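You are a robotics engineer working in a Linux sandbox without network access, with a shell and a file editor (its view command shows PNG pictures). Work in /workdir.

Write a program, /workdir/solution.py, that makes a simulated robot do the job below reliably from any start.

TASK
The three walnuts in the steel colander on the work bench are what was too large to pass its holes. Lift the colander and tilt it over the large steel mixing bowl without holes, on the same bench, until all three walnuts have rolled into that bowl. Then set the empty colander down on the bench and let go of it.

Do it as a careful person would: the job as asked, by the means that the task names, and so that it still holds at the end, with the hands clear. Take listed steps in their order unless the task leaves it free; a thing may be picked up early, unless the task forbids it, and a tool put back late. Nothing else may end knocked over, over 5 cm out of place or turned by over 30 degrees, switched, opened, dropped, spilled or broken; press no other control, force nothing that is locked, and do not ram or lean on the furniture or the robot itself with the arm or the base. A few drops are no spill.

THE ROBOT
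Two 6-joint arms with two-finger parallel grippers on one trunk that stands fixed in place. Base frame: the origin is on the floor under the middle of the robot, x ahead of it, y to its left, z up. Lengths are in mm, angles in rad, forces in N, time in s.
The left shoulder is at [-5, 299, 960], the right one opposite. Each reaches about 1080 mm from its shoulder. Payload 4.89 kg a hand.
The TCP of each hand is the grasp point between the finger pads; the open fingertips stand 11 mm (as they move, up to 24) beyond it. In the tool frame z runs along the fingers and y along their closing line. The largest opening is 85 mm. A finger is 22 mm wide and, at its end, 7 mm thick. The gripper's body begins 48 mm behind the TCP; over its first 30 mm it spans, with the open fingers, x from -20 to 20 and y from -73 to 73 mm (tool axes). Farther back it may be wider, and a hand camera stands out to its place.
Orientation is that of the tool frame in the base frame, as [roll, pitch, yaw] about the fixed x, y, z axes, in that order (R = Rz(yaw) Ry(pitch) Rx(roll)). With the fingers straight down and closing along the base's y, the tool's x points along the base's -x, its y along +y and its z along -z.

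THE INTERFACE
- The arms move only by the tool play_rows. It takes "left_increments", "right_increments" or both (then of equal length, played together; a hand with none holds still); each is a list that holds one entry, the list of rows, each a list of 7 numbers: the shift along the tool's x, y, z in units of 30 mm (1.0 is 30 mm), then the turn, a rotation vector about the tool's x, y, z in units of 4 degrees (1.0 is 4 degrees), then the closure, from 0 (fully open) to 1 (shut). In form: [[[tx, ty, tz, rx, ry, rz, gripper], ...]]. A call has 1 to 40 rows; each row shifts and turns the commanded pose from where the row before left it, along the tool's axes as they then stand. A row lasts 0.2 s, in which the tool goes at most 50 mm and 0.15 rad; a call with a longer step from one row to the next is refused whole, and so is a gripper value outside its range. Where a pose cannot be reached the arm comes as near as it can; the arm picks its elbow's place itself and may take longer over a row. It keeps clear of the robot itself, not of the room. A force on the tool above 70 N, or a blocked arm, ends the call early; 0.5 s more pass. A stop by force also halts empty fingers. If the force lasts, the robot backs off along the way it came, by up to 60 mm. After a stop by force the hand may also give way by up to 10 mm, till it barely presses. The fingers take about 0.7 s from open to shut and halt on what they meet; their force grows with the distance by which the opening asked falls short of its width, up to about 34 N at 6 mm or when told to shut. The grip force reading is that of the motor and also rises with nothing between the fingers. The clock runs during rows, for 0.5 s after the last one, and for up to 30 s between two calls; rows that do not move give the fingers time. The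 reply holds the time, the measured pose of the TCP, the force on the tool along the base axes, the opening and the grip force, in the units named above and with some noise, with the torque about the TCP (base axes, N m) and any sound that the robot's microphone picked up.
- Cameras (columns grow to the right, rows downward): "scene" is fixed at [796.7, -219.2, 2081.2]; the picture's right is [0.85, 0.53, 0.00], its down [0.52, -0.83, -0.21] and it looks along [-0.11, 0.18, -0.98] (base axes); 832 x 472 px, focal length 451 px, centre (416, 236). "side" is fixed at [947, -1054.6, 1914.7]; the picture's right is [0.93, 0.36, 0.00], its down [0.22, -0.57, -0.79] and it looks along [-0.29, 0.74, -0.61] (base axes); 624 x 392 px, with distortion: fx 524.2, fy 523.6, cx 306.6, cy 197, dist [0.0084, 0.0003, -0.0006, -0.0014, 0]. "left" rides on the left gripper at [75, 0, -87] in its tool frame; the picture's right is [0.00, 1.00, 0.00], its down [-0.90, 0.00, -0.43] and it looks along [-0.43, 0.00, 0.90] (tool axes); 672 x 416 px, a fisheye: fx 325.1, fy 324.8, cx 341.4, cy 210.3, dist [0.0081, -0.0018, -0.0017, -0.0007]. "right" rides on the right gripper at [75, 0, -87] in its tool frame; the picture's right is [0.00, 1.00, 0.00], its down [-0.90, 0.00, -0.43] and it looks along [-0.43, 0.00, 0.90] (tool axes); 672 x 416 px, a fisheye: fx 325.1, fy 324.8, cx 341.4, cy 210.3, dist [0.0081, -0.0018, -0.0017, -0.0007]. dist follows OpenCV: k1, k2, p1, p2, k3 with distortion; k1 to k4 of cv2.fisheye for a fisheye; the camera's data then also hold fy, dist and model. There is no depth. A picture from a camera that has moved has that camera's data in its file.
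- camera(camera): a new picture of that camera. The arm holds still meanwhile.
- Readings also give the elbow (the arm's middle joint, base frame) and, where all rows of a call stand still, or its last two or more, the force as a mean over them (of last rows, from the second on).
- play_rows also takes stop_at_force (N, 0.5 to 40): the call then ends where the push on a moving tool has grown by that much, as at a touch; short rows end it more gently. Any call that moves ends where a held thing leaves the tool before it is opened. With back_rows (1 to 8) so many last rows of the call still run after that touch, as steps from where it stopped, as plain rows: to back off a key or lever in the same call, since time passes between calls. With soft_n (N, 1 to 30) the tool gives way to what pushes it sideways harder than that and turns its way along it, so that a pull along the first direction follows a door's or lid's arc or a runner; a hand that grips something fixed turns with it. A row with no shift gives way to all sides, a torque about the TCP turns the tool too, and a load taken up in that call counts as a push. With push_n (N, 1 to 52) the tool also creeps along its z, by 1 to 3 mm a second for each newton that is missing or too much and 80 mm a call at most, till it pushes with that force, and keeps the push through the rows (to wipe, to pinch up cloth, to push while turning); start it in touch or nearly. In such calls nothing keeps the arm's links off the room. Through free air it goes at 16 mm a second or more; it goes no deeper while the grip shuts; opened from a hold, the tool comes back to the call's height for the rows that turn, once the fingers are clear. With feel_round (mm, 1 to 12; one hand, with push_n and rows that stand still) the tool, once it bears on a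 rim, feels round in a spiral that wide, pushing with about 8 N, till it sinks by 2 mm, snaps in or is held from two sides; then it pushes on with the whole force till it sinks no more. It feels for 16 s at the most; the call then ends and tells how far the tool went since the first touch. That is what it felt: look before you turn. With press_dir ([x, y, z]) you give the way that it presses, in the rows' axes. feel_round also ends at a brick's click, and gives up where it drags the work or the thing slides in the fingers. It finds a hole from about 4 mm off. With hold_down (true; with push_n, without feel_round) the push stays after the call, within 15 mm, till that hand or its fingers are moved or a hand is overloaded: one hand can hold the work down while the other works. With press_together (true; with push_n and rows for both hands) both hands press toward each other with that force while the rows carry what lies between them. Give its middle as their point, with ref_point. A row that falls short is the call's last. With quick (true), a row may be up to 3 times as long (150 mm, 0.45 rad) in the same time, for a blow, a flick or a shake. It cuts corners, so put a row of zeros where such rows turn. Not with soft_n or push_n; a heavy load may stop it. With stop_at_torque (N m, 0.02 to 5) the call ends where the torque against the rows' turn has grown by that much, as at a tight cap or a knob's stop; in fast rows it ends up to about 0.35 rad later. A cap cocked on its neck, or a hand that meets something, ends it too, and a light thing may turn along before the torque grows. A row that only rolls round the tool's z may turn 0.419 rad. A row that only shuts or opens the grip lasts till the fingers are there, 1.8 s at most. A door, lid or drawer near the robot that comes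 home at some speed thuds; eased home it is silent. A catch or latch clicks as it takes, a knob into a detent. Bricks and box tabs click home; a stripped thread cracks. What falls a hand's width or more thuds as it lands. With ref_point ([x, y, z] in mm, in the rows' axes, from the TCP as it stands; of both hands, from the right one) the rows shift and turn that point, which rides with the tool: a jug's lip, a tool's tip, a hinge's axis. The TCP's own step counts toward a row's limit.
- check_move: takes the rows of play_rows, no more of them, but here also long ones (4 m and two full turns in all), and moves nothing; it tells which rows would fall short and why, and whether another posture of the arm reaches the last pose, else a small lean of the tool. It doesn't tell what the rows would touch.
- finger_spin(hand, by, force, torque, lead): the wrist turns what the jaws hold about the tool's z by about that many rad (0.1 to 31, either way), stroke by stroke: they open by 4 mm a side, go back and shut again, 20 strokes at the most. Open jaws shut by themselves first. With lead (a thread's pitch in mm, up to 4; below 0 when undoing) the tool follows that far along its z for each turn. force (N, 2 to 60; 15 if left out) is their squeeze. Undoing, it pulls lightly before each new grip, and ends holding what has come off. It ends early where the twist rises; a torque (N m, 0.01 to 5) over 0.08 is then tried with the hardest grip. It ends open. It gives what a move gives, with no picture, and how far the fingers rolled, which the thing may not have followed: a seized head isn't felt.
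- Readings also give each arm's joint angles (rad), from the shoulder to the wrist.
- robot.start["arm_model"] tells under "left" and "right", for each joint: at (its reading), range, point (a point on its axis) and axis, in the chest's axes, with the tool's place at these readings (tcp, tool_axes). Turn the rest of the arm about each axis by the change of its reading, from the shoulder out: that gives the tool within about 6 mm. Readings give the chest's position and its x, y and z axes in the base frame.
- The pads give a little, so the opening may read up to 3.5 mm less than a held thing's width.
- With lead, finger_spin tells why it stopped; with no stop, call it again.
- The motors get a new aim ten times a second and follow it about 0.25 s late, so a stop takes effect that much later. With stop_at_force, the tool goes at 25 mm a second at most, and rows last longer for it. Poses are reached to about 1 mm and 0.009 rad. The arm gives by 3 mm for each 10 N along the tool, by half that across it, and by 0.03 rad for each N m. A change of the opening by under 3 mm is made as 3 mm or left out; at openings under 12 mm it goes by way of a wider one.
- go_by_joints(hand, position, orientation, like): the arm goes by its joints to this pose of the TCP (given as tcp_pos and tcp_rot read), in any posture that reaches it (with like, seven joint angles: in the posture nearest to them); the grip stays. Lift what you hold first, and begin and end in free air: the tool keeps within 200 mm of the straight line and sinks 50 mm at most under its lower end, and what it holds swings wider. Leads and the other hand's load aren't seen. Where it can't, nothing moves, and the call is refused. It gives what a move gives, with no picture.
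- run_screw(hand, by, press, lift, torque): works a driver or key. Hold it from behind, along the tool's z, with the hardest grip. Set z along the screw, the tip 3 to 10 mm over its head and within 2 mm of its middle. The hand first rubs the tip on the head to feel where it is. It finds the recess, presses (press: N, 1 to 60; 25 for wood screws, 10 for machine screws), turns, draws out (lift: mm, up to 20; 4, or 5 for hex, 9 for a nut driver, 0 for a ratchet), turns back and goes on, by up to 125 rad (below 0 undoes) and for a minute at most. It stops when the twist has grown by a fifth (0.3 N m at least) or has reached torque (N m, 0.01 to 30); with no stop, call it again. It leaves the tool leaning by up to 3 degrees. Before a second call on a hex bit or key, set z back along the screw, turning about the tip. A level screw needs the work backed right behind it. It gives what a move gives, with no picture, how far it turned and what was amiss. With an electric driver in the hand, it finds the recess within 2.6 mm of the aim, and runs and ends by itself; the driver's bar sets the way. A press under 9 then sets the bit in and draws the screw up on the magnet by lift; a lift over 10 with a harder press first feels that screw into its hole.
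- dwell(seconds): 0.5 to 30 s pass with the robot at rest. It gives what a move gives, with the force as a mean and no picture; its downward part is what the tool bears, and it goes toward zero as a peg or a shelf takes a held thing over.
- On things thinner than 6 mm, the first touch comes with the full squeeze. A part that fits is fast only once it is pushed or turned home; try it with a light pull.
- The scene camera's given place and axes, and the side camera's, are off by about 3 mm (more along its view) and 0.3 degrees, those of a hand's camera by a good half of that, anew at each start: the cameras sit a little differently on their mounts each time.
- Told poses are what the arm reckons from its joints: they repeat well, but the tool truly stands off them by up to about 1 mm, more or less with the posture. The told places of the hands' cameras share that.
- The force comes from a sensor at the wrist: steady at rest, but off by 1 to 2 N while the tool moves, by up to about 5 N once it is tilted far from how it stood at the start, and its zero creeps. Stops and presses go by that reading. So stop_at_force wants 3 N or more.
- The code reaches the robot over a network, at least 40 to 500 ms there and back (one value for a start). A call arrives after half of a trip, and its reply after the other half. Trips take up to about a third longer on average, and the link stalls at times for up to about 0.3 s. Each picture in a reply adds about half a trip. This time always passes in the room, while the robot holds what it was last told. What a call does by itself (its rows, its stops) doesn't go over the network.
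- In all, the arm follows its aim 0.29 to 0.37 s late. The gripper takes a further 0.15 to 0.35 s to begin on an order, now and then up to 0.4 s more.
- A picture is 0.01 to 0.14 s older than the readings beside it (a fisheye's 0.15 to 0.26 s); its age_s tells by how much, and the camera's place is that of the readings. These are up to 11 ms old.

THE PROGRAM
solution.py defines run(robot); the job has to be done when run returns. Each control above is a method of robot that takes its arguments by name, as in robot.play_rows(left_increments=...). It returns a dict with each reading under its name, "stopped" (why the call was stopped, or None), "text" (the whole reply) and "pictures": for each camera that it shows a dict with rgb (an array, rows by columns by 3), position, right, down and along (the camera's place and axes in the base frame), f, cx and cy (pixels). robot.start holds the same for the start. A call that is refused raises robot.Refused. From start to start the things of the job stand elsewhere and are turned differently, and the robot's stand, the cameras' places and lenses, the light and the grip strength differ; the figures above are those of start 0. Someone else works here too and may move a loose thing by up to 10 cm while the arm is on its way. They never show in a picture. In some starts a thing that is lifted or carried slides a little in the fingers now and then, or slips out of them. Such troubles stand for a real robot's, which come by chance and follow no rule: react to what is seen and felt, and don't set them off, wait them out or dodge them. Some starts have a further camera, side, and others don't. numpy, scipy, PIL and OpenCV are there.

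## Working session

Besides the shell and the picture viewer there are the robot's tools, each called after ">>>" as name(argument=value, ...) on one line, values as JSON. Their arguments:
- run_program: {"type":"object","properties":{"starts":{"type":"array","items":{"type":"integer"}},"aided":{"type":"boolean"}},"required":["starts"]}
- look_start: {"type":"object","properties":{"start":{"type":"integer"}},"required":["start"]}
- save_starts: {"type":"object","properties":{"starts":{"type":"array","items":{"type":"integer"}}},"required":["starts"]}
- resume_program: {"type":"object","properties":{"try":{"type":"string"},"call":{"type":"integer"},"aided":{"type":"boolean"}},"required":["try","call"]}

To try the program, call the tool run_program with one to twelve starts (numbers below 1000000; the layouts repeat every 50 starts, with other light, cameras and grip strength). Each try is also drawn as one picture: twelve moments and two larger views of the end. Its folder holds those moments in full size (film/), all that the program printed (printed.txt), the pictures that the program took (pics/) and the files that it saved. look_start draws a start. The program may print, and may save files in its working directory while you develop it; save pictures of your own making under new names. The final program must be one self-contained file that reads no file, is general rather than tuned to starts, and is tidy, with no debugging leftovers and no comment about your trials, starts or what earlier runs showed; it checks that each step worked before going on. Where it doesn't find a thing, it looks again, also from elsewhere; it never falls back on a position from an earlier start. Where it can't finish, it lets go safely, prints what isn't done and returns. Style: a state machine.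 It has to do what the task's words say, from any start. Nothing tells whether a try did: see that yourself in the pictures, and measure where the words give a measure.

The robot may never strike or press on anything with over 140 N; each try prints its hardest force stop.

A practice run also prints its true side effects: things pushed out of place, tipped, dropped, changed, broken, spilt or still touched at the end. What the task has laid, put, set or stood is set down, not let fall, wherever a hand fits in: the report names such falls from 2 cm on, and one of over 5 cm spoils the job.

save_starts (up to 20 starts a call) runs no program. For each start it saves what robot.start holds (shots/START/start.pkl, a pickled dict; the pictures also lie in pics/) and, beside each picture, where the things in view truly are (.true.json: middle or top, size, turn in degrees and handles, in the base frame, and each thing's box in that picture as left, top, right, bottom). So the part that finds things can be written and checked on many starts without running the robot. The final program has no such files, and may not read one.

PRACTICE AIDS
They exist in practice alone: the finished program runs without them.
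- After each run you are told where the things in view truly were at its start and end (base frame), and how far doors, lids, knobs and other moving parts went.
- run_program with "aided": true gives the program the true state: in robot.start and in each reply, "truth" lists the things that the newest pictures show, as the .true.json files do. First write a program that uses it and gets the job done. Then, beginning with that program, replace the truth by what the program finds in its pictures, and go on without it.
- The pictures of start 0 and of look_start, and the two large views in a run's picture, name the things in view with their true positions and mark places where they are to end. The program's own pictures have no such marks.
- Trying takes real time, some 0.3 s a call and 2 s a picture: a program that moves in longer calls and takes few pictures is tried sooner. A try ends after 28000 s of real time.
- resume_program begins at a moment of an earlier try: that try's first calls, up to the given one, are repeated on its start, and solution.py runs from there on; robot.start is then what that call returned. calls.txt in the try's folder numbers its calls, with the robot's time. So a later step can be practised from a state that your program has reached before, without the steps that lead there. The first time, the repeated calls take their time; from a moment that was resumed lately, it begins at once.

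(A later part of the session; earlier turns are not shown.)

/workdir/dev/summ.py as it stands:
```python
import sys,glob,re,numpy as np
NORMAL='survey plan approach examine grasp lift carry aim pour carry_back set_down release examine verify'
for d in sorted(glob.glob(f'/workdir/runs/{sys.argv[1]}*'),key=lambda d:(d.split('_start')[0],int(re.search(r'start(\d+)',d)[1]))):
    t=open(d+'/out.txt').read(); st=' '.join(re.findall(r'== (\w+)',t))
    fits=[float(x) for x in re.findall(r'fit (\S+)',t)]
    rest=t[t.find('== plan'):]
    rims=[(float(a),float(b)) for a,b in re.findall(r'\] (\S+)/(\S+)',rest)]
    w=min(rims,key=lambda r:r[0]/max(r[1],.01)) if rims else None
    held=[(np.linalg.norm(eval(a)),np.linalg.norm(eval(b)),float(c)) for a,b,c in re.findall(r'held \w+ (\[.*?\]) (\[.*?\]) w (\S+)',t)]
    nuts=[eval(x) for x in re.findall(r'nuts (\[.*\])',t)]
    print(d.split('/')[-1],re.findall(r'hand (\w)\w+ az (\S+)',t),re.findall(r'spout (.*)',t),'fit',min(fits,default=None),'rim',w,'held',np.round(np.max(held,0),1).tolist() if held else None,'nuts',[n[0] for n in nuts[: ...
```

>>> run_program(starts=[50,51,56,57,58,84,85,86,87,88,89,70])

```text
start 50: the program ran to its end; ended at 86 s after 50 calls; force stops 0; side effects: none; picture: runs/017_start50/film.png
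truly, at the start (base frame, mm): colander middle [780.0, -250.0, 972.0], turned 0.0 degrees; mixer bowl middle [753.0, 97.0, 985.0], turned -80.0 degrees; walnut middle [804.0, -236.0, 945.0], turned -90.0 degrees; walnut middle [748.0, -237.0, 944.0], turned -88.0 degrees; walnut middle [784.0, -275.0, 945.0], turned -87.0 degrees
truly, at the end (base frame, mm): colander middle [779.0, -251.0, 972.0], turned -1.0 degrees; mixer bowl middle [753.0, 97.0, 985.0], turned -80.0 degrees; walnut middle [731.0, 127.0, 930.0], turned -175.0 degrees; walnut middle [737.0, 93.0, 928.0], turned 18.0 degrees; walnut middle [781.0, 108.0, 931.0], turned -68.0 degrees
truly, parts that move: waffle iron switch slides from 0 (shut) to 12 (open) mm: 0 at the start, 0 to 0 on the way, 0 at the end; top coffee drawer slides from 0 (shut) to 430 (open) mm: 0 at the start, 0 to 0 on the way, 0 at the end; egg boiler switch slides from 0 (shut) to 12 (open) mm: 0 at the start, 0 to 0 on the way, 0 at the end; egg boiler lid turns from 0 (shut) to 105 (open) degrees: -0 at the start, -0 to -0 on the way, -0 at the end
Done: the walnuts are in the bowl and the empty colander stands on the bench.

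start 51: the program ran to its end; ended at 80 s after 50 calls; force stops 0; side effects: none; picture: runs/017_start51/film.png
truly, at the start (base frame, mm): colander middle [730.0, -150.0, 972.0], turned 0.0 degrees; mixer bowl middle [706.0, 135.0, 985.0], turned 73.0 degrees; walnut middle [754.0, -136.0, 945.0], turned -90.0 degrees; walnut middle [698.0, -137.0, 944.0], turned -88.0 degrees; walnut middle [734.0, -175.0, 945.0], turned -87.0 degrees
truly, at the end (base frame, mm): colander middle [733.0, -159.0, 972.0], turned 1.0 degrees; mixer bowl middle [706.0, 135.0, 985.0], turned 73.0 degrees; walnut middle [699.0, 92.0, 926.0], turned -129.0 degrees; walnut middle [670.0, 111.0, 928.0], turned -54.0 degrees; walnut middle [680.0, 139.0, 930.0], turned -153.0 degrees
truly, parts that move: waffle iron switch slides from 0 (shut) to 12 (open) mm: 0 at the start, 0 to 0 on the way, 0 at the end; egg boiler switch slides from 0 (shut) to 12 (open) mm: 0 at the start, 0 to 0 on the way, 0 at the end; waffle iron lid turns from 0 (shut) to 100 (open) degrees: -0 at the start, -0 to -0 on the way, -0 at the end
Done: the walnuts are in the bowl and the empty colander stands on the bench.

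start 56: the program ran to its end; ended at 74 s after 50 calls; force stops 0; side effects: none; picture: runs/017_start56/film.png
truly, at the start (base frame, mm): colander middle [780.0, -200.0, 972.0], turned 0.0 degrees; mixer bowl middle [754.0, 79.0, 985.0], turned 158.0 degrees; walnut middle [804.0, -185.0, 945.0], turned -90.0 degrees; walnut middle [748.0, -187.0, 944.0], turned -88.0 degrees; walnut middle [784.0, -225.0, 945.0], turned -87.0 degrees
truly, at the end (base frame, mm): colander middle [779.0, -206.0, 972.0], turned 0.0 degrees; mixer bowl middle [754.0, 79.0, 985.0], turned 158.0 degrees; walnut middle [762.0, 78.0, 925.0], turned 115.0 degrees; walnut middle [800.0, 75.0, 929.0], turned -9.0 degrees; walnut middle [781.0, 48.0, 929.0], turned -154.0 degrees
truly, parts that move: top coffee drawer slides from 0 (shut) to 430 (open) mm: 0 at the start, 0 to 0 on the way, 0 at the end; waffle iron switch slides from 0 (shut) to 12 (open) mm: 0 at the start, 0 to 0 on the way, 0 at the end; egg boiler switch slides from 0 (shut) to 12 (open) mm: 0 at the start, 0 to 0 on the way, 0 at the end; egg boiler lid turns from 0 (shut) to 105 (open) degrees: -0 at the start, -0 to -0 on the way, -0 at the end
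Done: the walnuts are in the bowl and the empty colander stands on the bench.

start 57: the program ran to its end; ended at 91 s after 55 calls; force stops 0; side effects: none; picture: runs/017_start57/film.png
truly, at the start (base frame, mm): colander middle [730.0, -200.0, 972.0], turned 0.0 degrees; mixer bowl middle [727.0, 164.0, 985.0], turned 93.0 degrees; walnut middle [754.0, -186.0, 945.0], turned -90.0 degrees; walnut middle [698.0, -187.0, 944.0], turned -88.0 degrees; walnut middle [734.0, -225.0, 945.0], turned -87.0 degrees
truly, at the end (base frame, mm): colander middle [727.0, -202.0, 972.0], turned -1.0 degrees; mixer bowl middle [727.0, 164.0, 985.0], turned 93.0 degrees; walnut middle [708.0, 164.0, 925.0], turned -22.0 degrees; walnut middle [757.0, 145.0, 930.0], turned -30.0 degrees; walnut middle [739.0, 174.0, 930.0], turned 161.0 degrees
truly, parts that move: waffle iron switch slides from 0 (shut) to 12 (open) mm: 0 at the start, 0 to 0 on the way, 0 at the end; top baking drawer slides from 0 (shut) to 430 (open) mm: 0 at the start, 0 to 0 on the way, 0 at the end; egg boiler switch slides from 0 (shut) to 12 (open) mm: 0 at the start, 0 to 0 on the way, 0 at the end; egg boiler lid turns from 0 (shut) to 105 (open) degrees: -0 at the start, -0 to -0 on the way, -0 at the end; waffle iron lid turns from 0 (shut) to 100 (open) degrees: -0 at the start, -0 to -0 on the way, -0 at the end; frother button slides from 0 (shut) to 3 (open) mm: -0 at the start, -0 to -0 on the way, -0 at the end
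Done: the walnuts are in the bowl and the empty colander stands on the bench.

start 58: the program ran to its end; ended at 75 s after 50 calls; force stops 0; side effects: none; picture: runs/017_start58/film.png
truly, at the start (base frame, mm): colander middle [780.0, -150.0, 972.0], turned 0.0 degrees; mixer bowl middle [787.0, 296.0, 985.0], turned -2.0 degrees; walnut middle [804.0, -136.0, 945.0], turned -90.0 degrees; walnut middle [748.0, -137.0, 944.0], turned -88.0 degrees; walnut middle [784.0, -175.0, 945.0], turned -87.0 degrees
truly, at the end (base frame, mm): colander middle [777.0, -148.0, 972.0], turned 0.0 degrees; mixer bowl middle [787.0, 296.0, 985.0], turned -2.0 degrees; walnut middle [764.0, 269.0, 929.0], turned -83.0 degrees; walnut middle [776.0, 329.0, 932.0], turned 104.0 degrees; walnut middle [767.0, 300.0, 931.0], turned -42.0 degrees
truly, parts that move: waffle iron switch slides from 0 (shut) to 12 (open) mm: 0 at the start, 0 to 0 on the way, 0 at the end; top baking drawer slides from 0 (shut) to 430 (open) mm: 0 at the start, 0 to 0 on the way, 0 at the end; egg boiler switch slides from 0 (shut) to 12 (open) mm: 0 at the start, 0 to 0 on the way, 0 at the end; egg boiler lid turns from 0 (shut) to 105 (open) degrees: -0 at the start, -0 to -0 on the way, -0 at the end
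Done: the walnuts are in the bowl and the empty colander stands on the bench.

start 84: the program ran to its end; ended at 68 s after 50 calls; force stops 0; side effects: none; picture: runs/017_start84/film.png
truly, at the start (base frame, mm): colander middle [730.0, -200.0, 972.0], turned 0.0 degrees; mixer bowl middle [737.0, 214.0, 985.0], turned 179.0 degrees; walnut middle [754.0, -186.0, 945.0], turned -90.0 degrees; walnut middle [698.0, -187.0, 944.0], turned -88.0 degrees; walnut middle [734.0, -225.0, 945.0], turned -87.0 degrees
truly, at the end (base frame, mm): colander middle [727.0, -198.0, 972.0], turned 0.0 degrees; mixer bowl middle [737.0, 214.0, 985.0], turned 179.0 degrees; walnut middle [755.0, 247.0, 932.0], turned 165.0 degrees; walnut middle [757.0, 188.0, 929.0], turned -77.0 degrees; walnut middle [774.0, 217.0, 929.0], turned 9.0 degrees
truly, parts that move: waffle iron switch slides from 0 (shut) to 12 (open) mm: 0 at the start, 0 to 0 on the way, 0 at the end; top baking drawer slides from 0 (shut) to 430 (open) mm: 0 at the start, 0 to 0 on the way, 0 at the end; frother button slides from 0 (shut) to 3 (open) mm: -0 at the start, -0 to -0 on the way, -0 at the end; egg boiler lid turns from 0 (shut) to 105 (open) degrees: -0 at the start, -0 to -0 on the way, -0 at the end; egg boiler switch slides from 0 (shut) to 12 (open) mm: 0 at the start, 0 to 0 on the way, 0 at the end
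Done: the walnuts are in the bowl and the empty colander stands on the bench.

start 85: the program ran to its end; ended at 79 s after 50 calls; force stops 0; side effects: none; picture: runs/017_start85/film.png
truly, at the start (base frame, mm): colander middle [730.0, -250.0, 972.0], turned 0.0 degrees; mixer bowl middle [732.0, 61.0, 985.0], turned -92.0 degrees; walnut middle [754.0, -236.0, 945.0], turned -90.0 degrees; walnut middle [698.0, -237.0, 944.0], turned -88.0 degrees; walnut middle [734.0, -275.0, 945.0], turned -87.0 degrees
truly, at the end (base frame, mm): colander middle [725.0, -248.0, 972.0], turned 0.0 degrees; mixer bowl middle [732.0, 61.0, 985.0], turned -92.0 degrees; walnut middle [736.0, 105.0, 925.0], turned 92.0 degrees; walnut middle [709.0, 90.0, 930.0], turned 143.0 degrees; walnut middle [765.0, 83.0, 933.0], turned 109.0 degrees
truly, parts that move: waffle iron switch slides from 0 (shut) to 12 (open) mm: 0 at the start, 0 to 0 on the way, 0 at the end; egg boiler switch slides from 0 (shut) to 12 (open) mm: 0 at the start, 0 to 0 on the way, 0 at the end; egg boiler lid turns from 0 (shut) to 105 (open) degrees: -0 at the start, -0 to -0 on the way, -0 at the end
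Done: the walnuts are in the bowl and the empty colander stands on the bench.

start 86: the program ran to its end; ended at 87 s after 50 calls; force stops 0; side effects: none; picture: runs/017_start86/film.png
truly, at the start (base frame, mm): colander middle [780.0, -200.0, 972.0], turned 0.0 degrees; mixer bowl middle [793.0, 164.0, 985.0], turned 86.0 degrees; walnut middle [804.0, -186.0, 945.0], turned -90.0 degrees; walnut middle [748.0, -187.0, 944.0], turned -88.0 degrees; walnut middle [784.0, -225.0, 945.0], turned -87.0 degrees
truly, at the end (base frame, mm): colander middle [777.0, -204.0, 972.0], turned 0.0 degrees; mixer bowl middle [793.0, 164.0, 985.0], turned 86.0 degrees; walnut middle [769.0, 172.0, 930.0], turned -150.0 degrees; walnut middle [817.0, 158.0, 930.0], turned -1.0 degrees; walnut middle [803.0, 124.0, 931.0], turned -160.0 degrees
truly, parts that move: waffle iron switch slides from 0 (shut) to 12 (open) mm: 0 at the start, 0 to 0 on the way, 0 at the end; top coffee drawer slides from 0 (shut) to 430 (open) mm: 0 at the start, 0 to 0 on the way, 0 at the end; egg boiler switch slides from 0 (shut) to 12 (open) mm: 0 at the start, 0 to 0 on the way, 0 at the end; egg boiler lid turns from 0 (shut) to 105 (open) degrees: -0 at the start, -0 to -0 on the way, -0 at the end
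Done: the walnuts are in the bowl and the empty colander stands on the bench.

start 87: the program ran to its end; ended at 80 s after 50 calls; force stops 0; side effects: none; picture: runs/017_start87/film.png
truly, at the start (base frame, mm): colander middle [780.0, -250.0, 972.0], turned 0.0 degrees; mixer bowl middle [745.0, 13.0, 985.0], turned 98.0 degrees; walnut middle [804.0, -236.0, 945.0], turned -90.0 degrees; walnut middle [748.0, -237.0, 944.0], turned -88.0 degrees; walnut middle [784.0, -275.0, 945.0], turned -87.0 degrees
truly, at the end (base frame, mm): colander middle [783.0, -279.0, 972.0], turned -1.0 degrees; mixer bowl middle [745.0, 13.0, 985.0], turned 98.0 degrees; walnut middle [724.0, 7.0, 930.0], turned 158.0 degrees; walnut middle [776.0, 5.0, 930.0], turned 89.0 degrees; walnut middle [755.0, -16.0, 930.0], turned 16.0 degrees
truly, parts that move: top coffee drawer slides from 0 (shut) to 430 (open) mm: 0 at the start, 0 to 0 on the way, 0 at the end; waffle iron switch slides from 0 (shut) to 12 (open) mm: 0 at the start, 0 to 0 on the way, 0 at the end; egg boiler switch slides from 0 (shut) to 12 (open) mm: 0 at the start, 0 to 0 on the way, 0 at the end; waffle iron lid turns from 0 (shut) to 100 (open) degrees: -0 at the start, -0 to -0 on the way, -0 at the end
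Done: the walnuts are in the bowl and the empty colander stands on the bench.

start 88: the program ran to its end; ended at 78 s after 50 calls; force stops 0; side effects: none; picture: runs/017_start88/film.png
truly, at the start (base frame, mm): colander middle [730.0, -200.0, 972.0], turned 0.0 degrees; mixer bowl middle [747.0, 125.0, 985.0], turned -93.0 degrees; walnut middle [754.0, -186.0, 945.0], turned -90.0 degrees; walnut middle [698.0, -187.0, 944.0], turned -88.0 degrees; walnut middle [734.0, -225.0, 945.0], turned -87.0 degrees
truly, at the end (base frame, mm): colander middle [729.0, -201.0, 972.0], turned 2.0 degrees; mixer bowl middle [747.0, 125.0, 985.0], turned -93.0 degrees; walnut middle [738.0, 130.0, 930.0], turned 56.0 degrees; walnut middle [769.0, 147.0, 930.0], turned 155.0 degrees; walnut middle [743.0, 165.0, 929.0], turned -101.0 degrees
truly, parts that move: waffle iron switch slides from 0 (shut) to 12 (open) mm: 0 at the start, 0 to 0 on the way, 0 at the end; egg boiler switch slides from 0 (shut) to 12 (open) mm: 0 at the start, 0 to 0 on the way, 0 at the end; egg boiler lid turns from 0 (shut) to 105 (open) degrees: -0 at the start, -0 to -0 on the way, -0 at the end
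Done: the walnuts are in the bowl and the empty colander stands on the bench.

start 89: the program ran to its end; ended at 91 s after 55 calls; force stops 0; side effects: none; picture: runs/017_start89/film.png
truly, at the start (base frame, mm): colander middle [680.0, -200.0, 972.0], turned 0.0 degrees; mixer bowl middle [665.0, 93.0, 985.0], turned 169.0 degrees; walnut middle [704.0, -185.0, 945.0], turned -90.0 degrees; walnut middle [648.0, -187.0, 944.0], turned -88.0 degrees; walnut middle [684.0, -225.0, 945.0], turned -87.0 degrees
truly, at the end (base frame, mm): colander middle [678.0, -201.0, 972.0], turned -1.0 degrees; mixer bowl middle [665.0, 93.0, 985.0], turned 169.0 degrees; walnut middle [684.0, 89.0, 931.0], turned -80.0 degrees; walnut middle [708.0, 77.0, 932.0], turned 83.0 degrees; walnut middle [655.0, 76.0, 930.0], turned 45.0 degrees
truly, parts that move: waffle iron switch slides from 0 (shut) to 12 (open) mm: 0 at the start, 0 to 0 on the way, 0 at the end; egg boiler switch slides from 0 (shut) to 12 (open) mm: 0 at the start, 0 to 0 on the way, 0 at the end; egg boiler lid turns from 0 (shut) to 105 (open) degrees: -0 at the start, -0 to -0 on the way, -0 at the end
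Done: the walnuts are in the bowl and the empty colander stands on the bench.

start 70: the program ran to its end; ended at 76 s after 50 calls; force stops 0; side effects: none; picture: runs/017_start70/film.png
truly, at the start (base frame, mm): colander middle [680.0, -150.0, 972.0], turned 0.0 degrees; mixer bowl middle [658.0, 204.0, 985.0], turned 16.0 degrees; walnut middle [704.0, -136.0, 945.0], turned -90.0 degrees; walnut middle [648.0, -137.0, 944.0], turned -88.0 degrees; walnut middle [684.0, -175.0, 945.0], turned -87.0 degrees
truly, at the end (base frame, mm): colander middle [680.0, -152.0, 972.0], turned 1.0 degrees; mixer bowl middle [658.0, 204.0, 985.0], turned 16.0 degrees; walnut middle [634.0, 184.0, 925.0], turned 159.0 degrees; walnut middle [625.0, 229.0, 931.0], turned 23.0 degrees; walnut middle [667.0, 205.0, 929.0], turned 95.0 degrees
truly, parts that move: waffle iron switch slides from 0 (shut) to 12 (open) mm: 0 at the start, 0 to 0 on the way, 0 at the end; top baking drawer slides from 0 (shut) to 430 (open) mm: 0 at the start, 0 to 0 on the way, 0 at the end; frother button slides from 0 (shut) to 3 (open) mm: -0 at the start, -0 to -0 on the way, -0 at the end; egg boiler switch slides from 0 (shut) to 12 (open) mm: 0 at the start, 0 to 0 on the way, 0 at the end; egg boiler lid turns from 0 (shut) to 105 (open) degrees: -0 at the start, -0 to -0 on the way, -0 at the end
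Done: the walnuts are in the bowl and the empty colander stands on the bench.
```

```bash
cd /workdir/dev; python3 summ.py 017
```

```text
017_start50 [('l', '130')] ['[-90.0, -152.0]'] fit 0.25 rim (0.72, 0.31) held [2.7, 2.0, 4.8] nuts [0.11, 0.13] [0.96, 0.11] 
017_start51 [('l', '150')] ['[-70.0, -151.0]'] fit 0.23 rim (0.75, 0.32) held [2.3, 2.7, 4.8] nuts [0.16, 0.11] [0.85, 0.12] 
017_start56 [('l', '150')] ['[-70.0, -150.0]'] fit 0.14 rim (0.96, 0.35) held [1.8, 7.7, 4.4] nuts [0.19, 0.12] [0.63, 0.2] 
017_start57 [('l', '110')] ['[-90.0, -151.0]'] fit 0.23 rim (0.61, 0.33) held [3.1, 3.0, 4.8] nuts [0.17, 0.16, 0.91] [0.68, 0.31] 
017_start58 [('l', '110')] ['[-90.0, -152.0]'] fit 0.26 rim (0.81, 0.32) held [4.1, 2.6, 4.4] nuts [0.18, 0.1] [0.88, 0.27] 
017_start70 [('l', '110')] ['[-90.0, -151.0]'] fit 0.21 rim (0.86, 0.46) held [1.8, 3.5, 4.5] nuts [0.1, 0.13] [0.56, 0.23] 
017_start84 [('l', '110')] ['[-90.0, -153.0]'] fit 0.22 rim (0.77, 0.39) held [2.6, 2.0, 4.3] nuts [0.11, 0.13] [0.84, 0.32] 
017_start85 [('l', '130')] ['[-90.0, -151.0]'] fit 0.25 rim (0.86, 0.38) held [2.7, 2.8, 3.9] nuts [0.14, 0.09] [0.85, 0.08] 
017_start86 [('l', '130')] ['[-90.0, -151.0]'] fit 0.15 rim (0.79, 0.36) held [3.1, 8.6, 4.4] nuts [0.14, 0.1] [0.6, 0.33] 
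017_start87 [('l', '150')] ['[-70.0, -151.0]'] fit 0.23 rim (0.72, 0.33) held [2.2, 1.3, 4.4] nuts [0.18, 0.14] [0.68, 0.5] 
017_start88 [('l', '130')] ['[-90.0, -151.0]'] fit 0.19 rim (1.04, 0.35) held [2.4, 9.9, 4.5] nuts [0.1, 0.11] [0.77, 0.19] 
017_start89 [('l', '130')] ['[-90.0, -152.0]'] fit 0.24 rim (1.22, 0.39) held [2.6, 1.9, 3.9] nuts [0.14, 0.11, 1.11] [0.82, 0.4] 
```

```bash
cd /workdir; wc -l dev/final.py; sed -n 1,400p dev/final.py
```

```text
837 dev/final.py
"""Pour the walnuts from the colander into the mixing bowl, then set the colander down on the bench.

One hand pinches the colander's wall and tips it over the bowl; the other keeps aside and lends its camera.
Lengths are in mm and angles in degrees, unless said otherwise. Poses are 4 x 4 matrices in the base frame.
"""
from collections import Counter
from contextlib import suppress
from enum import Enum

import cv2
import numpy as np
from scipy.spatial.transform import Rotation

UP = np.array([0.0, 0.0, 1.0])
SIDES = {"left": 1, "right": -1}

# The things. A vessel's frame has its origin in the middle of the rim and z out of the mouth.
BOWL_RADIUS, BOWL_HEIGHT, BOWL_HANDLE_REACH = 100.0, 150.0, 137.0
COLANDER_RADIUS, COLANDER_HEIGHT = 118.0, 125.0
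COLANDER_PROFILE = [(COLANDER_RADIUS, 0), (108, -25), (103, -45), (90, -70), (62, -COLANDER_HEIGHT)]
COLANDER_FLOOR = (58.0, -105.0)
COLANDER_BEAD, BOWL_BEAD = 3.0, 1.0  # half the thickness of each rim
HANDLE_LOOP = [(116, -32), (140, -29), (147, -20), (147, 20), (140, 29), (116, 32)]
WALNUTS, WALNUT_RADIUS = 3, 16.5

# Where to search: the strip ahead that the arms reach, at the usual heights of a bench.
WORKSPACE_MIDDLE, WORKSPACE_HALF_SIZE = np.array([800.0, 0.0, 0.0]), (290, 640)
BENCH_HEIGHTS = range(850, 971, 30)
NEARBY = (130, 130)  # half the size of the area in which a thing is sought again
SAME_PLACE = 18.0  # two sightings of an unmoved thing differ by less
POST, LOOKOUT = np.array([540.0, 480.0, 1380.0]), np.array([560.0, 220.0, 1400.0])  # left hand; mirrored for the right

# The pads pinch the wall below the rim's flange and lie flush with it.
GRIP_RADIUS, GRIP_DEPTH, GRIP_LEAN = 107.5, 28.0, 16.0
HALF_OPEN, SHUT = 0.5, 1.0
THINNEST_HOLD, THICKEST_HOLD = 2.0, 12.0

STANDOFF = 100.0  # of the hand before and after the grip
HOVER = 15.0  # the bench is felt for this far above and below where it is expected
CLEARANCE, WRIST_CLEARANCE = 25.0, 70.0  # over the bowl's rim
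HAND_CLEARANCE = 8.0  # beside the bowl
SPACING = 275.0  # between the middles of colander and bowl when it is set down
LIP_SETBACK = 30.0  # of the pouring lip from the bowl's middle
READY_TILT, BRINK_TILT, POUR_TILT, UTMOST_TILT = 50.0, 66.0, 104.0, 114.0
LEAST_ROOM = 0.12  # rad to joint limits and singularities
MOST_VISITS = 8  # of any one state


# ---------------------------------------------------------------- geometry

def unit(v):
    return np.asarray(v, float) / np.linalg.norm(v)


def heading(degrees):
    return np.stack([np.cos(np.radians(degrees)), np.sin(np.radians(degrees)), np.zeros(np.shape(degrees))], -1)


def bearing(v):
    return np.degrees(np.arctan2(v[1], v[0]))


def turn(axis, degrees):
    return Rotation.from_rotvec(unit(axis) * np.radians(degrees)).as_matrix()


def pose(position, rotation=np.eye(3)):
    out = np.eye(4)
    out[:3, :3], out[:3, 3] = rotation, position
    return out


def axes(z, x):
    """The rotation with this z axis whose x axis is nearest to x."""
    z = unit(z)
    x = unit(x - z * np.dot(x, z))
    return np.column_stack([x, np.cross(z, x), z])


def place(frame, points):
    return np.asarray(points, float) @ np.swapaxes(frame[..., :3, :3], -1, -2) + frame[..., None, :3, 3]


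def gap(a, b):
    """Distance and angle between two poses."""
    cosine = (np.sum(a[:3, :3] * b[:3, :3]) - 1) / 2
    return np.array([np.linalg.norm(a[:3, 3] - b[:3, 3]), np.degrees(np.arccos(np.clip(cosine, -1, 1)))])


def within(a, b, mm, degrees):
    return all(gap(a, b) < (mm, degrees))


def moved(before, after):
    return np.linalg.norm(after - before) > SAME_PLACE


def blend(a, b, count):
    """So many evenly spaced poses after a, ending at b."""
    share = np.arange(1, count + 1)[:, None] / count
    twist = Rotation.from_matrix(a[:3, :3].T @ b[:3, :3]).as_rotvec()
    out = np.tile(np.eye(4), (count, 1, 1))
    out[:, :3, :3] = a[:3, :3] @ Rotation.from_rotvec(share * twist).as_matrix()
    out[:, :3, 3] = a[:3, 3] + share * (b[:3, 3] - a[:3, 3])
    return out


def ring(radius, z=0.0, count=24):
    return radius * heading(np.arange(count) * 360.0 / count) + z * UP


def resample(corners, count):
    """So many evenly spaced points along a polyline."""
    length = np.r_[0, np.cumsum(np.linalg.norm(np.diff(corners, axis=0), axis=1))]
    return np.transpose([np.interp(np.linspace(0, length[-1], count), length, part) for part in np.transpose(corners)])


def handle_points(per_side):
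    """Points along both wire handles, in the colander's frame."""
    one = np.column_stack([resample(HANDLE_LOOP, per_side), np.full(per_side, -COLANDER_BEAD)])
    return np.vstack([one, one * [-1, -1, 1]])


def revolve(profile):
    """Points every few mm on the surface of revolution with this (radius, z) profile."""
    return np.vstack([ring(radius, z, int(2 * radius) + 1) for radius, z in resample(profile, 36)])


COLANDER_HULL = np.vstack([ring(radius, z) for radius, z in COLANDER_PROFILE] + [handle_points(7)])
# Where the middle of a walnut can lie in each vessel.
COLANDER_SPOTS = revolve([(0, -91), (46, -91), (76, -60), (87, -38)])
BOWL_SPOTS = revolve([(0, -129), (42, -129)])


# ---------------------------------------------------------------- vision

def project(picture, points):
    """Pixels of base-frame points as complex numbers (column + 1j * row)."""
    offset = points - picture["position"]
    x, y, z = (offset @ picture[axis] for axis in ("right", "down", "along"))
    k = picture.get("dist")
    if picture.get("model") == "fisheye":
        radius = np.hypot(x, y) + 1e-9
        angle = np.minimum(np.arctan2(radius, z), 1.6)
        scale = angle * np.polyval([*k[::-1], 1], angle ** 2) / radius
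        u, v = x * scale, y * scale
    else:
        u, v = x / np.maximum(z, 1), y / np.maximum(z, 1)
        if k is not None:
            u, v = np.clip(u, -2, 2), np.clip(v, -2, 2)
            r2 = np.minimum(u * u + v * v, 1.5)
            scale = np.polyval([k[4], k[1], k[0], 1], r2)
            u, v = (u * scale + 2 * k[2] * u * v + k[3] * (r2 + 2 * u * u),
                    v * scale + 2 * k[3] * u * v + k[2] * (r2 + 2 * v * v))
    return picture["cx"] + picture["f"] * u + 1j * (picture["cy"] + picture.get("fy", picture["f"]) * v)


def sample(image, pixels):
    return cv2.remap(image, pixels.real.astype(np.float32), pixels.imag.astype(np.float32), cv2.INTER_LINEAR)


def in_view(picture, pixels):
    rows, columns = picture["rgb"].shape[:2]
    return (pixels.real > 1) & (pixels.real < columns - 2) & (pixels.imag > 1) & (pixels.imag < rows - 2)


def lightness(picture, blur):
    return cv2.GaussianBlur(np.sqrt(picture["rgb"].astype(np.float32) + 4), (0, 0), blur)


def edge_field(image):
    """Cosine and sine of twice each edge's normal angle, fading to zero where there is no clear edge."""
    gx, gy = (cv2.Scharr(image, cv2.CV_32F, *order, scale=1 / 32) for order in ((1, 0), (0, 1)))
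    strength = (gx * gx + gy * gy).mean(2) + 0.3 ** 2
    return np.dstack([(gx * gx - gy * gy).mean(2), (2 * gx * gy).mean(2)]) / strength[..., None]


def edge_support(field, curves):
    """How well each curve (a row of pixels) runs along edges, from -1 to 1."""
    direction = np.diff(curves, axis=1)
    normal = -(direction / (np.abs(direction) + 1e-9)) ** 2
    seen = sample(field, curves[:, :-1] + direction / 2)
    return (seen[..., 0] * normal.real + seen[..., 1] * normal.imag).mean(1)


def peak(scores):
    return np.unravel_index(np.argmax(scores), scores.shape)


class RimSearch:
    """Looks for a level circle of known radius and height in several pictures, each laid onto that plane."""

    STEP = 2.0

    def __init__(self, pictures, middle, half_size, radius, bead):
        x, y = (np.arange(-half, half + 1, self.STEP) for half in np.add(half_size, 160))
        self.grid = middle + np.dstack([*np.meshgrid(x, y), np.full((len(y), len(x)), -bead)])
        self.fields = [self.lay_flat(picture, middle) for picture in pictures]
        scores = [self.match_circle(field, radius, bead) for field in self.fields]
        slack = cv2.getStructuringElement(cv2.MORPH_ELLIPSE, (7, 7))  # the cameras disagree by some mm
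        total = sum(cv2.GaussianBlur(cv2.dilate(score, slack), (0, 0), 1.5) for score in scores)
        total *= np.outer(np.abs(y) <= half_size[1], np.abs(x) <= half_size[0])
        apart = np.linalg.norm(self.grid - self.grid[peak(total)], axis=2)
        self.peaks = [peak(np.where(apart < 14, score, -1)) for score in scores]
        weights = [max(score[at], 0.01) ** 3 / np.sum((self.grid[at] - picture["position"]) ** 2)
                   for picture, score, at in zip(pictures, scores, self.peaks)]
        self.middle = np.average([self.grid[at] for at in self.peaks], axis=0, weights=weights) + bead * UP
        self.score, self.rival = total.max(), total[apart > 30].max()

    def stands_out(self):
        return self.score > max(0.35, 1.5 * self.rival)

    def confirms(self, expected):
        """A partly hidden rim needs less support where it was last seen."""
        return self.score > 0.25 and not moved(expected, self.middle)

    def lay_flat(self, picture, middle):
        pixels = project(picture, self.grid)
        seen = cv2.erode(in_view(picture, pixels).astype(np.uint8), np.ones((3, 3), np.uint8))
        pixels_per_step = self.STEP * picture["f"] / np.linalg.norm(middle - picture["position"])
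        return edge_field(sample(lightness(picture, max(0.5, 0.4 * pixels_per_step)), pixels)) * seen[..., None]

    def match_circle(self, field, radius, bead):
        reach = int(radius / self.STEP) + 8
        x, y = np.meshgrid(*[np.arange(-reach, reach + 1) * self.STEP] * 2)
        off = np.abs(np.hypot(x, y) - radius + bead) - bead
        band, beside = np.exp(-0.5 * (off / 2) ** 2), np.exp(-0.5 * ((off - 9) / 2) ** 2)
        kernel = (band / band.sum() - beside / beside.sum()) * np.exp(2j * np.arctan2(y, x))
        return sum(cv2.filter2D(field[..., i], -1, part, borderType=cv2.BORDER_CONSTANT)
                   for i, part in enumerate((kernel.real, kernel.imag)))

    def handle_yaw(self, about=0.0):
        """The bearing of the colander's handles on this rim, within 90 degrees of `about`; None if they don't show."""
        yaws = about + np.arange(-90, 90)
        support = np.zeros(len(yaws))
        for loop in np.split(handle_points(30) @ [1, 1j, 0] / self.STEP, 2):
            turned = loop * np.exp(1j * np.radians(yaws))[:, None]
            for field, (row, column) in zip(self.fields, self.peaks):
                support += edge_support(cv2.GaussianBlur(field, (0, 0), 1), turned + column + 1j * row)
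        return yaws[support.argmax()] if support.max() > 0.4 else None


def colander_support(picture, field, frames):
    """How well the picture's edges bear out each pose: both flanks of the rolled rim and the floor's outline."""
    rim = place(frames, ring(COLANDER_RADIUS - COLANDER_BEAD, -COLANDER_BEAD, 120))
    pixels = project(picture, rim)
    across = 1j * np.gradient(pixels, axis=1)
    across *= COLANDER_BEAD * picture["f"] / np.linalg.norm(rim - picture["position"], axis=2) / (np.abs(across) + 1e-9)
    floor = project(picture, place(frames, ring(*COLANDER_FLOOR, 60)))
    return np.mean([edge_support(field, curves) for curves in (pixels + across, pixels - across, floor)], axis=0)


def fit_colander(picture, guess, pivot, shift, twist):
    """The colander's pose near `guess` in a hand's picture, or None if it doesn't show there.

    It is taken to be off by about `shift` along the axes of the frame `pivot` and by `twist` about them.
    """
    field = edge_field(lightness(picture, 1.0))
    random = np.random.default_rng(0)
    count = 1500
    best = np.zeros((1, 6))
    for spread, blur in ((1, 10), (0.6, 7), (0.35, 5), (0.2, 3.5), (0.1, 2.5), (0.05, 2)):
        tried = np.resize(best, (count, 6)) + random.normal(0, spread, (count, 6))
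        moves = np.tile(np.eye(4), (count, 1, 1))
        moves[:, :3, :3] = Rotation.from_rotvec(np.radians(tried[:, 3:] * twist)).as_matrix()
        moves[:, :3, 3] = tried[:, :3] * shift
        frames = pivot @ moves @ np.linalg.inv(pivot) @ guess
        support = colander_support(picture, cv2.GaussianBlur(field, (0, 0), blur), frames)
        order = np.argsort(-support * np.exp(-0.05 * (tried ** 2).sum(1)))
        best = tried[order[:30]]
    return frames[order[0]] if support[order[0]] > 0.16 else None


def find_vessels(pictures):
    """The colander's pose and the middle of the bowl's rim anywhere in the workspace, or None."""
    rim = max((RimSearch(pictures, WORKSPACE_MIDDLE + (bench + COLANDER_HEIGHT) * UP, WORKSPACE_HALF_SIZE,
                         COLANDER_RADIUS, COLANDER_BEAD) for bench in BENCH_HEIGHTS), key=lambda found: found.score)
    level = rim.middle[2] - COLANDER_HEIGHT + BOWL_HEIGHT
    bowl = RimSearch(pictures, WORKSPACE_MIDDLE + level * UP, WORKSPACE_HALF_SIZE, BOWL_RADIUS, BOWL_BEAD)
    yaw = rim.handle_yaw()
    distinct = np.linalg.norm(rim.middle - bowl.middle) > 2 * BOWL_RADIUS
    if rim.stands_out() and bowl.stands_out() and distinct and yaw is not None:
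        return pose(rim.middle, turn(UP, yaw)), bowl.middle
    return None


def refind_colander(pictures, close_up, expected):
    """The exact pose of the colander standing upright near the expected one, or None."""
    rim = RimSearch(pictures, expected[:3, 3], NEARBY, COLANDER_RADIUS, COLANDER_BEAD)
    yaw = rim.handle_yaw(bearing(expected[:3, 0]))
    if not (rim.confirms(expected[:3, 3]) or rim.stands_out() and yaw is not None):
        return None
    guess = pose(rim.middle, expected[:3, :3] if yaw is None else turn(UP, yaw))
    return fit_colander(close_up, guess, guess, shift=(8, 8, 10), twist=0)


def refind_bowl(pictures, expected):
    """The middle of the bowl's rim near the expected one, or None."""
    rim = RimSearch(pictures, expected, NEARBY, BOWL_RADIUS, BOWL_BEAD)
    return rim.middle if rim.confirms(expected) or rim.stands_out() else None


def count_walnuts(picture, spots, least_contrast, black_tint):
    """How many blobs of a walnut's size at these spots are browner than the steel around them."""
    colour = cv2.GaussianBlur(picture["rgb"].astype(np.float32), (0, 0), 2) + 2
    warmth = np.log((colour[..., 0] + black_tint) / (colour[..., 2] - black_tint))
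    pixels = project(picture, spots)[:, None]
    size = WALNUT_RADIUS * picture["f"] / np.linalg.norm(spots - picture["position"], axis=1)[:, None]
    circle = np.exp(2j * np.pi * np.arange(16) / 16)
    inside = sample(warmth, pixels + size * np.r_[0.2 * circle[::4], 0.55 * circle])
    around = pixels + 1.4 * size * circle
    around = np.where(in_view(picture, around), sample(warmth, around), warmth.max())
    contrast = np.quantile(inside, 0.25, axis=1) - np.maximum(np.quantile(around, 0.3, axis=1), np.median(around))
    count = 0
    while contrast.max() > least_contrast:
        best = contrast.argmax()
        contrast[np.abs(pixels - pixels[best])[:, 0] < 1.7 * size[best]] = 0
        count += 1
    return count


def walnuts_in_colander(picture, colander):
    return count_walnuts(picture, place(colander, COLANDER_SPOTS), least_contrast=0.45, black_tint=0)


def walnuts_in_bowl(picture, bowl):
    """A walnut in the shadow of the bowl's wall looks black, so black is taken for brown here."""
    return count_walnuts(picture, bowl + BOWL_SPOTS, least_contrast=0.3, black_tint=1)


# ---------------------------------------------------------------- planning

class Arm:
    """Kinematics of one arm (joints in rad), for many postures at once."""

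    def __init__(self, reading, name):
        model = reading["arm_model"][name]
        chest = pose(reading["chest position"], np.array(reading["chest axes"]).T)
        limits = np.array(model["range"])
        self.side = SIDES[name]
        self.used = limits[:, 1] > limits[:, 0]
        self.low, self.high = limits[self.used].T
        self.zero = np.array(model["at"])[self.used]
        self.points = place(chest, model["point"])[self.used]
        self.axes = (np.array(model["axis"]) @ chest[:3, :3].T)[self.used]
        self.tool = chest @ pose(model["tcp"], np.array(model["tool_axes"]).T)
        self.shoulder = self.points[0]

    def forward(self, joints):
        """Tool poses, and a point on each joint's axis with its direction."""
        frame = np.tile(np.eye(4), (len(joints), 1, 1))
        link = frame.copy()
        points, directions = [], []
        for point, axis, angle in zip(self.points, self.axes, (joints - self.zero).T):
            points.append(frame[:, :3, :3] @ point + frame[:, :3, 3])
            directions.append(frame[:, :3, :3] @ axis)
            link[:, :3, :3] = Rotation.from_rotvec(angle[:, None] * axis).as_matrix()
            link[:, :3, 3] = point - link[:, :3, :3] @ point
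            frame = frame @ link
        return frame @ self.tool, np.stack(points, 1), np.stack(directions, 1)

    def follow(self, joints, paths, bowl):
        """Trace tool paths. Gives the last postures, and each path's room to joint limits and singularities.

        The room is negative where a path is out of reach or takes the wrist out of the space known to be free.
        """
        joints = np.broadcast_to(joints, (len(paths), len(self.zero))).copy()
        room = np.full(len(paths), np.inf)
        for goal in np.swapaxes(paths, 0, 1):
            for _ in range(5):
                tool, points, directions = self.forward(joints)
                twist = 0.5 * np.cross(tool[:, :3, :3], goal[:, :3, :3], axis=1).sum(2)
                error = np.hstack([(goal[:, :3, 3] - tool[:, :3, 3]) / 300, twist])
                jacobian = np.dstack([np.cross(directions, tool[:, None, :3, 3] - points) / 300, directions])
                normal = jacobian @ np.swapaxes(jacobian, 1, 2) + 1e-4 * np.eye(len(self.zero))
                step = np.linalg.solve(normal, jacobian @ error[..., None])[..., 0]
                step /= np.maximum(1, np.abs(step).max(1, keepdims=True) / 0.4)
                joints = np.clip(joints + step, self.low, self.high)
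            wrist, bend = points[:, -3:], np.linalg.norm(np.cross(directions[:, -3], directions[:, -1]), axis=1)
            room = np.minimum.reduce([room, bend, (joints - self.low).min(1), (self.high - joints).min(1)])
            astray = ((wrist[..., 0] > bowl[0] + BOWL_RADIUS + CLEARANCE)  # toward what stands at the back of the bench
                      | (-self.side * wrist[..., 1] > POST[1] - 180)  # toward the other hand
                      | (wrist[..., 2] < bowl[2] + WRIST_CLEARANCE))
            room[astray.any(1) | (np.linalg.norm(error, axis=1) > 0.005)] = -1
        return joints, room


def grip_pose(azimuth, camera_side):
    """The tool's pose in the colander's frame for a pinch of the wall at this azimuth."""
    out = heading(azimuth)
    along = -out * np.sin(np.radians(GRIP_LEAN)) - UP * np.cos(np.radians(GRIP_LEAN))
    return pose(out * GRIP_RADIUS - UP * GRIP_DEPTH, axes(along, camera_side * np.cross(UP, out)))


def backed_off(tool, distance=STANDOFF):
    return tool @ pose(-distance * UP)


def watching(position, target):
    """The tool's pose at this position with its camera turned to the target."""
```

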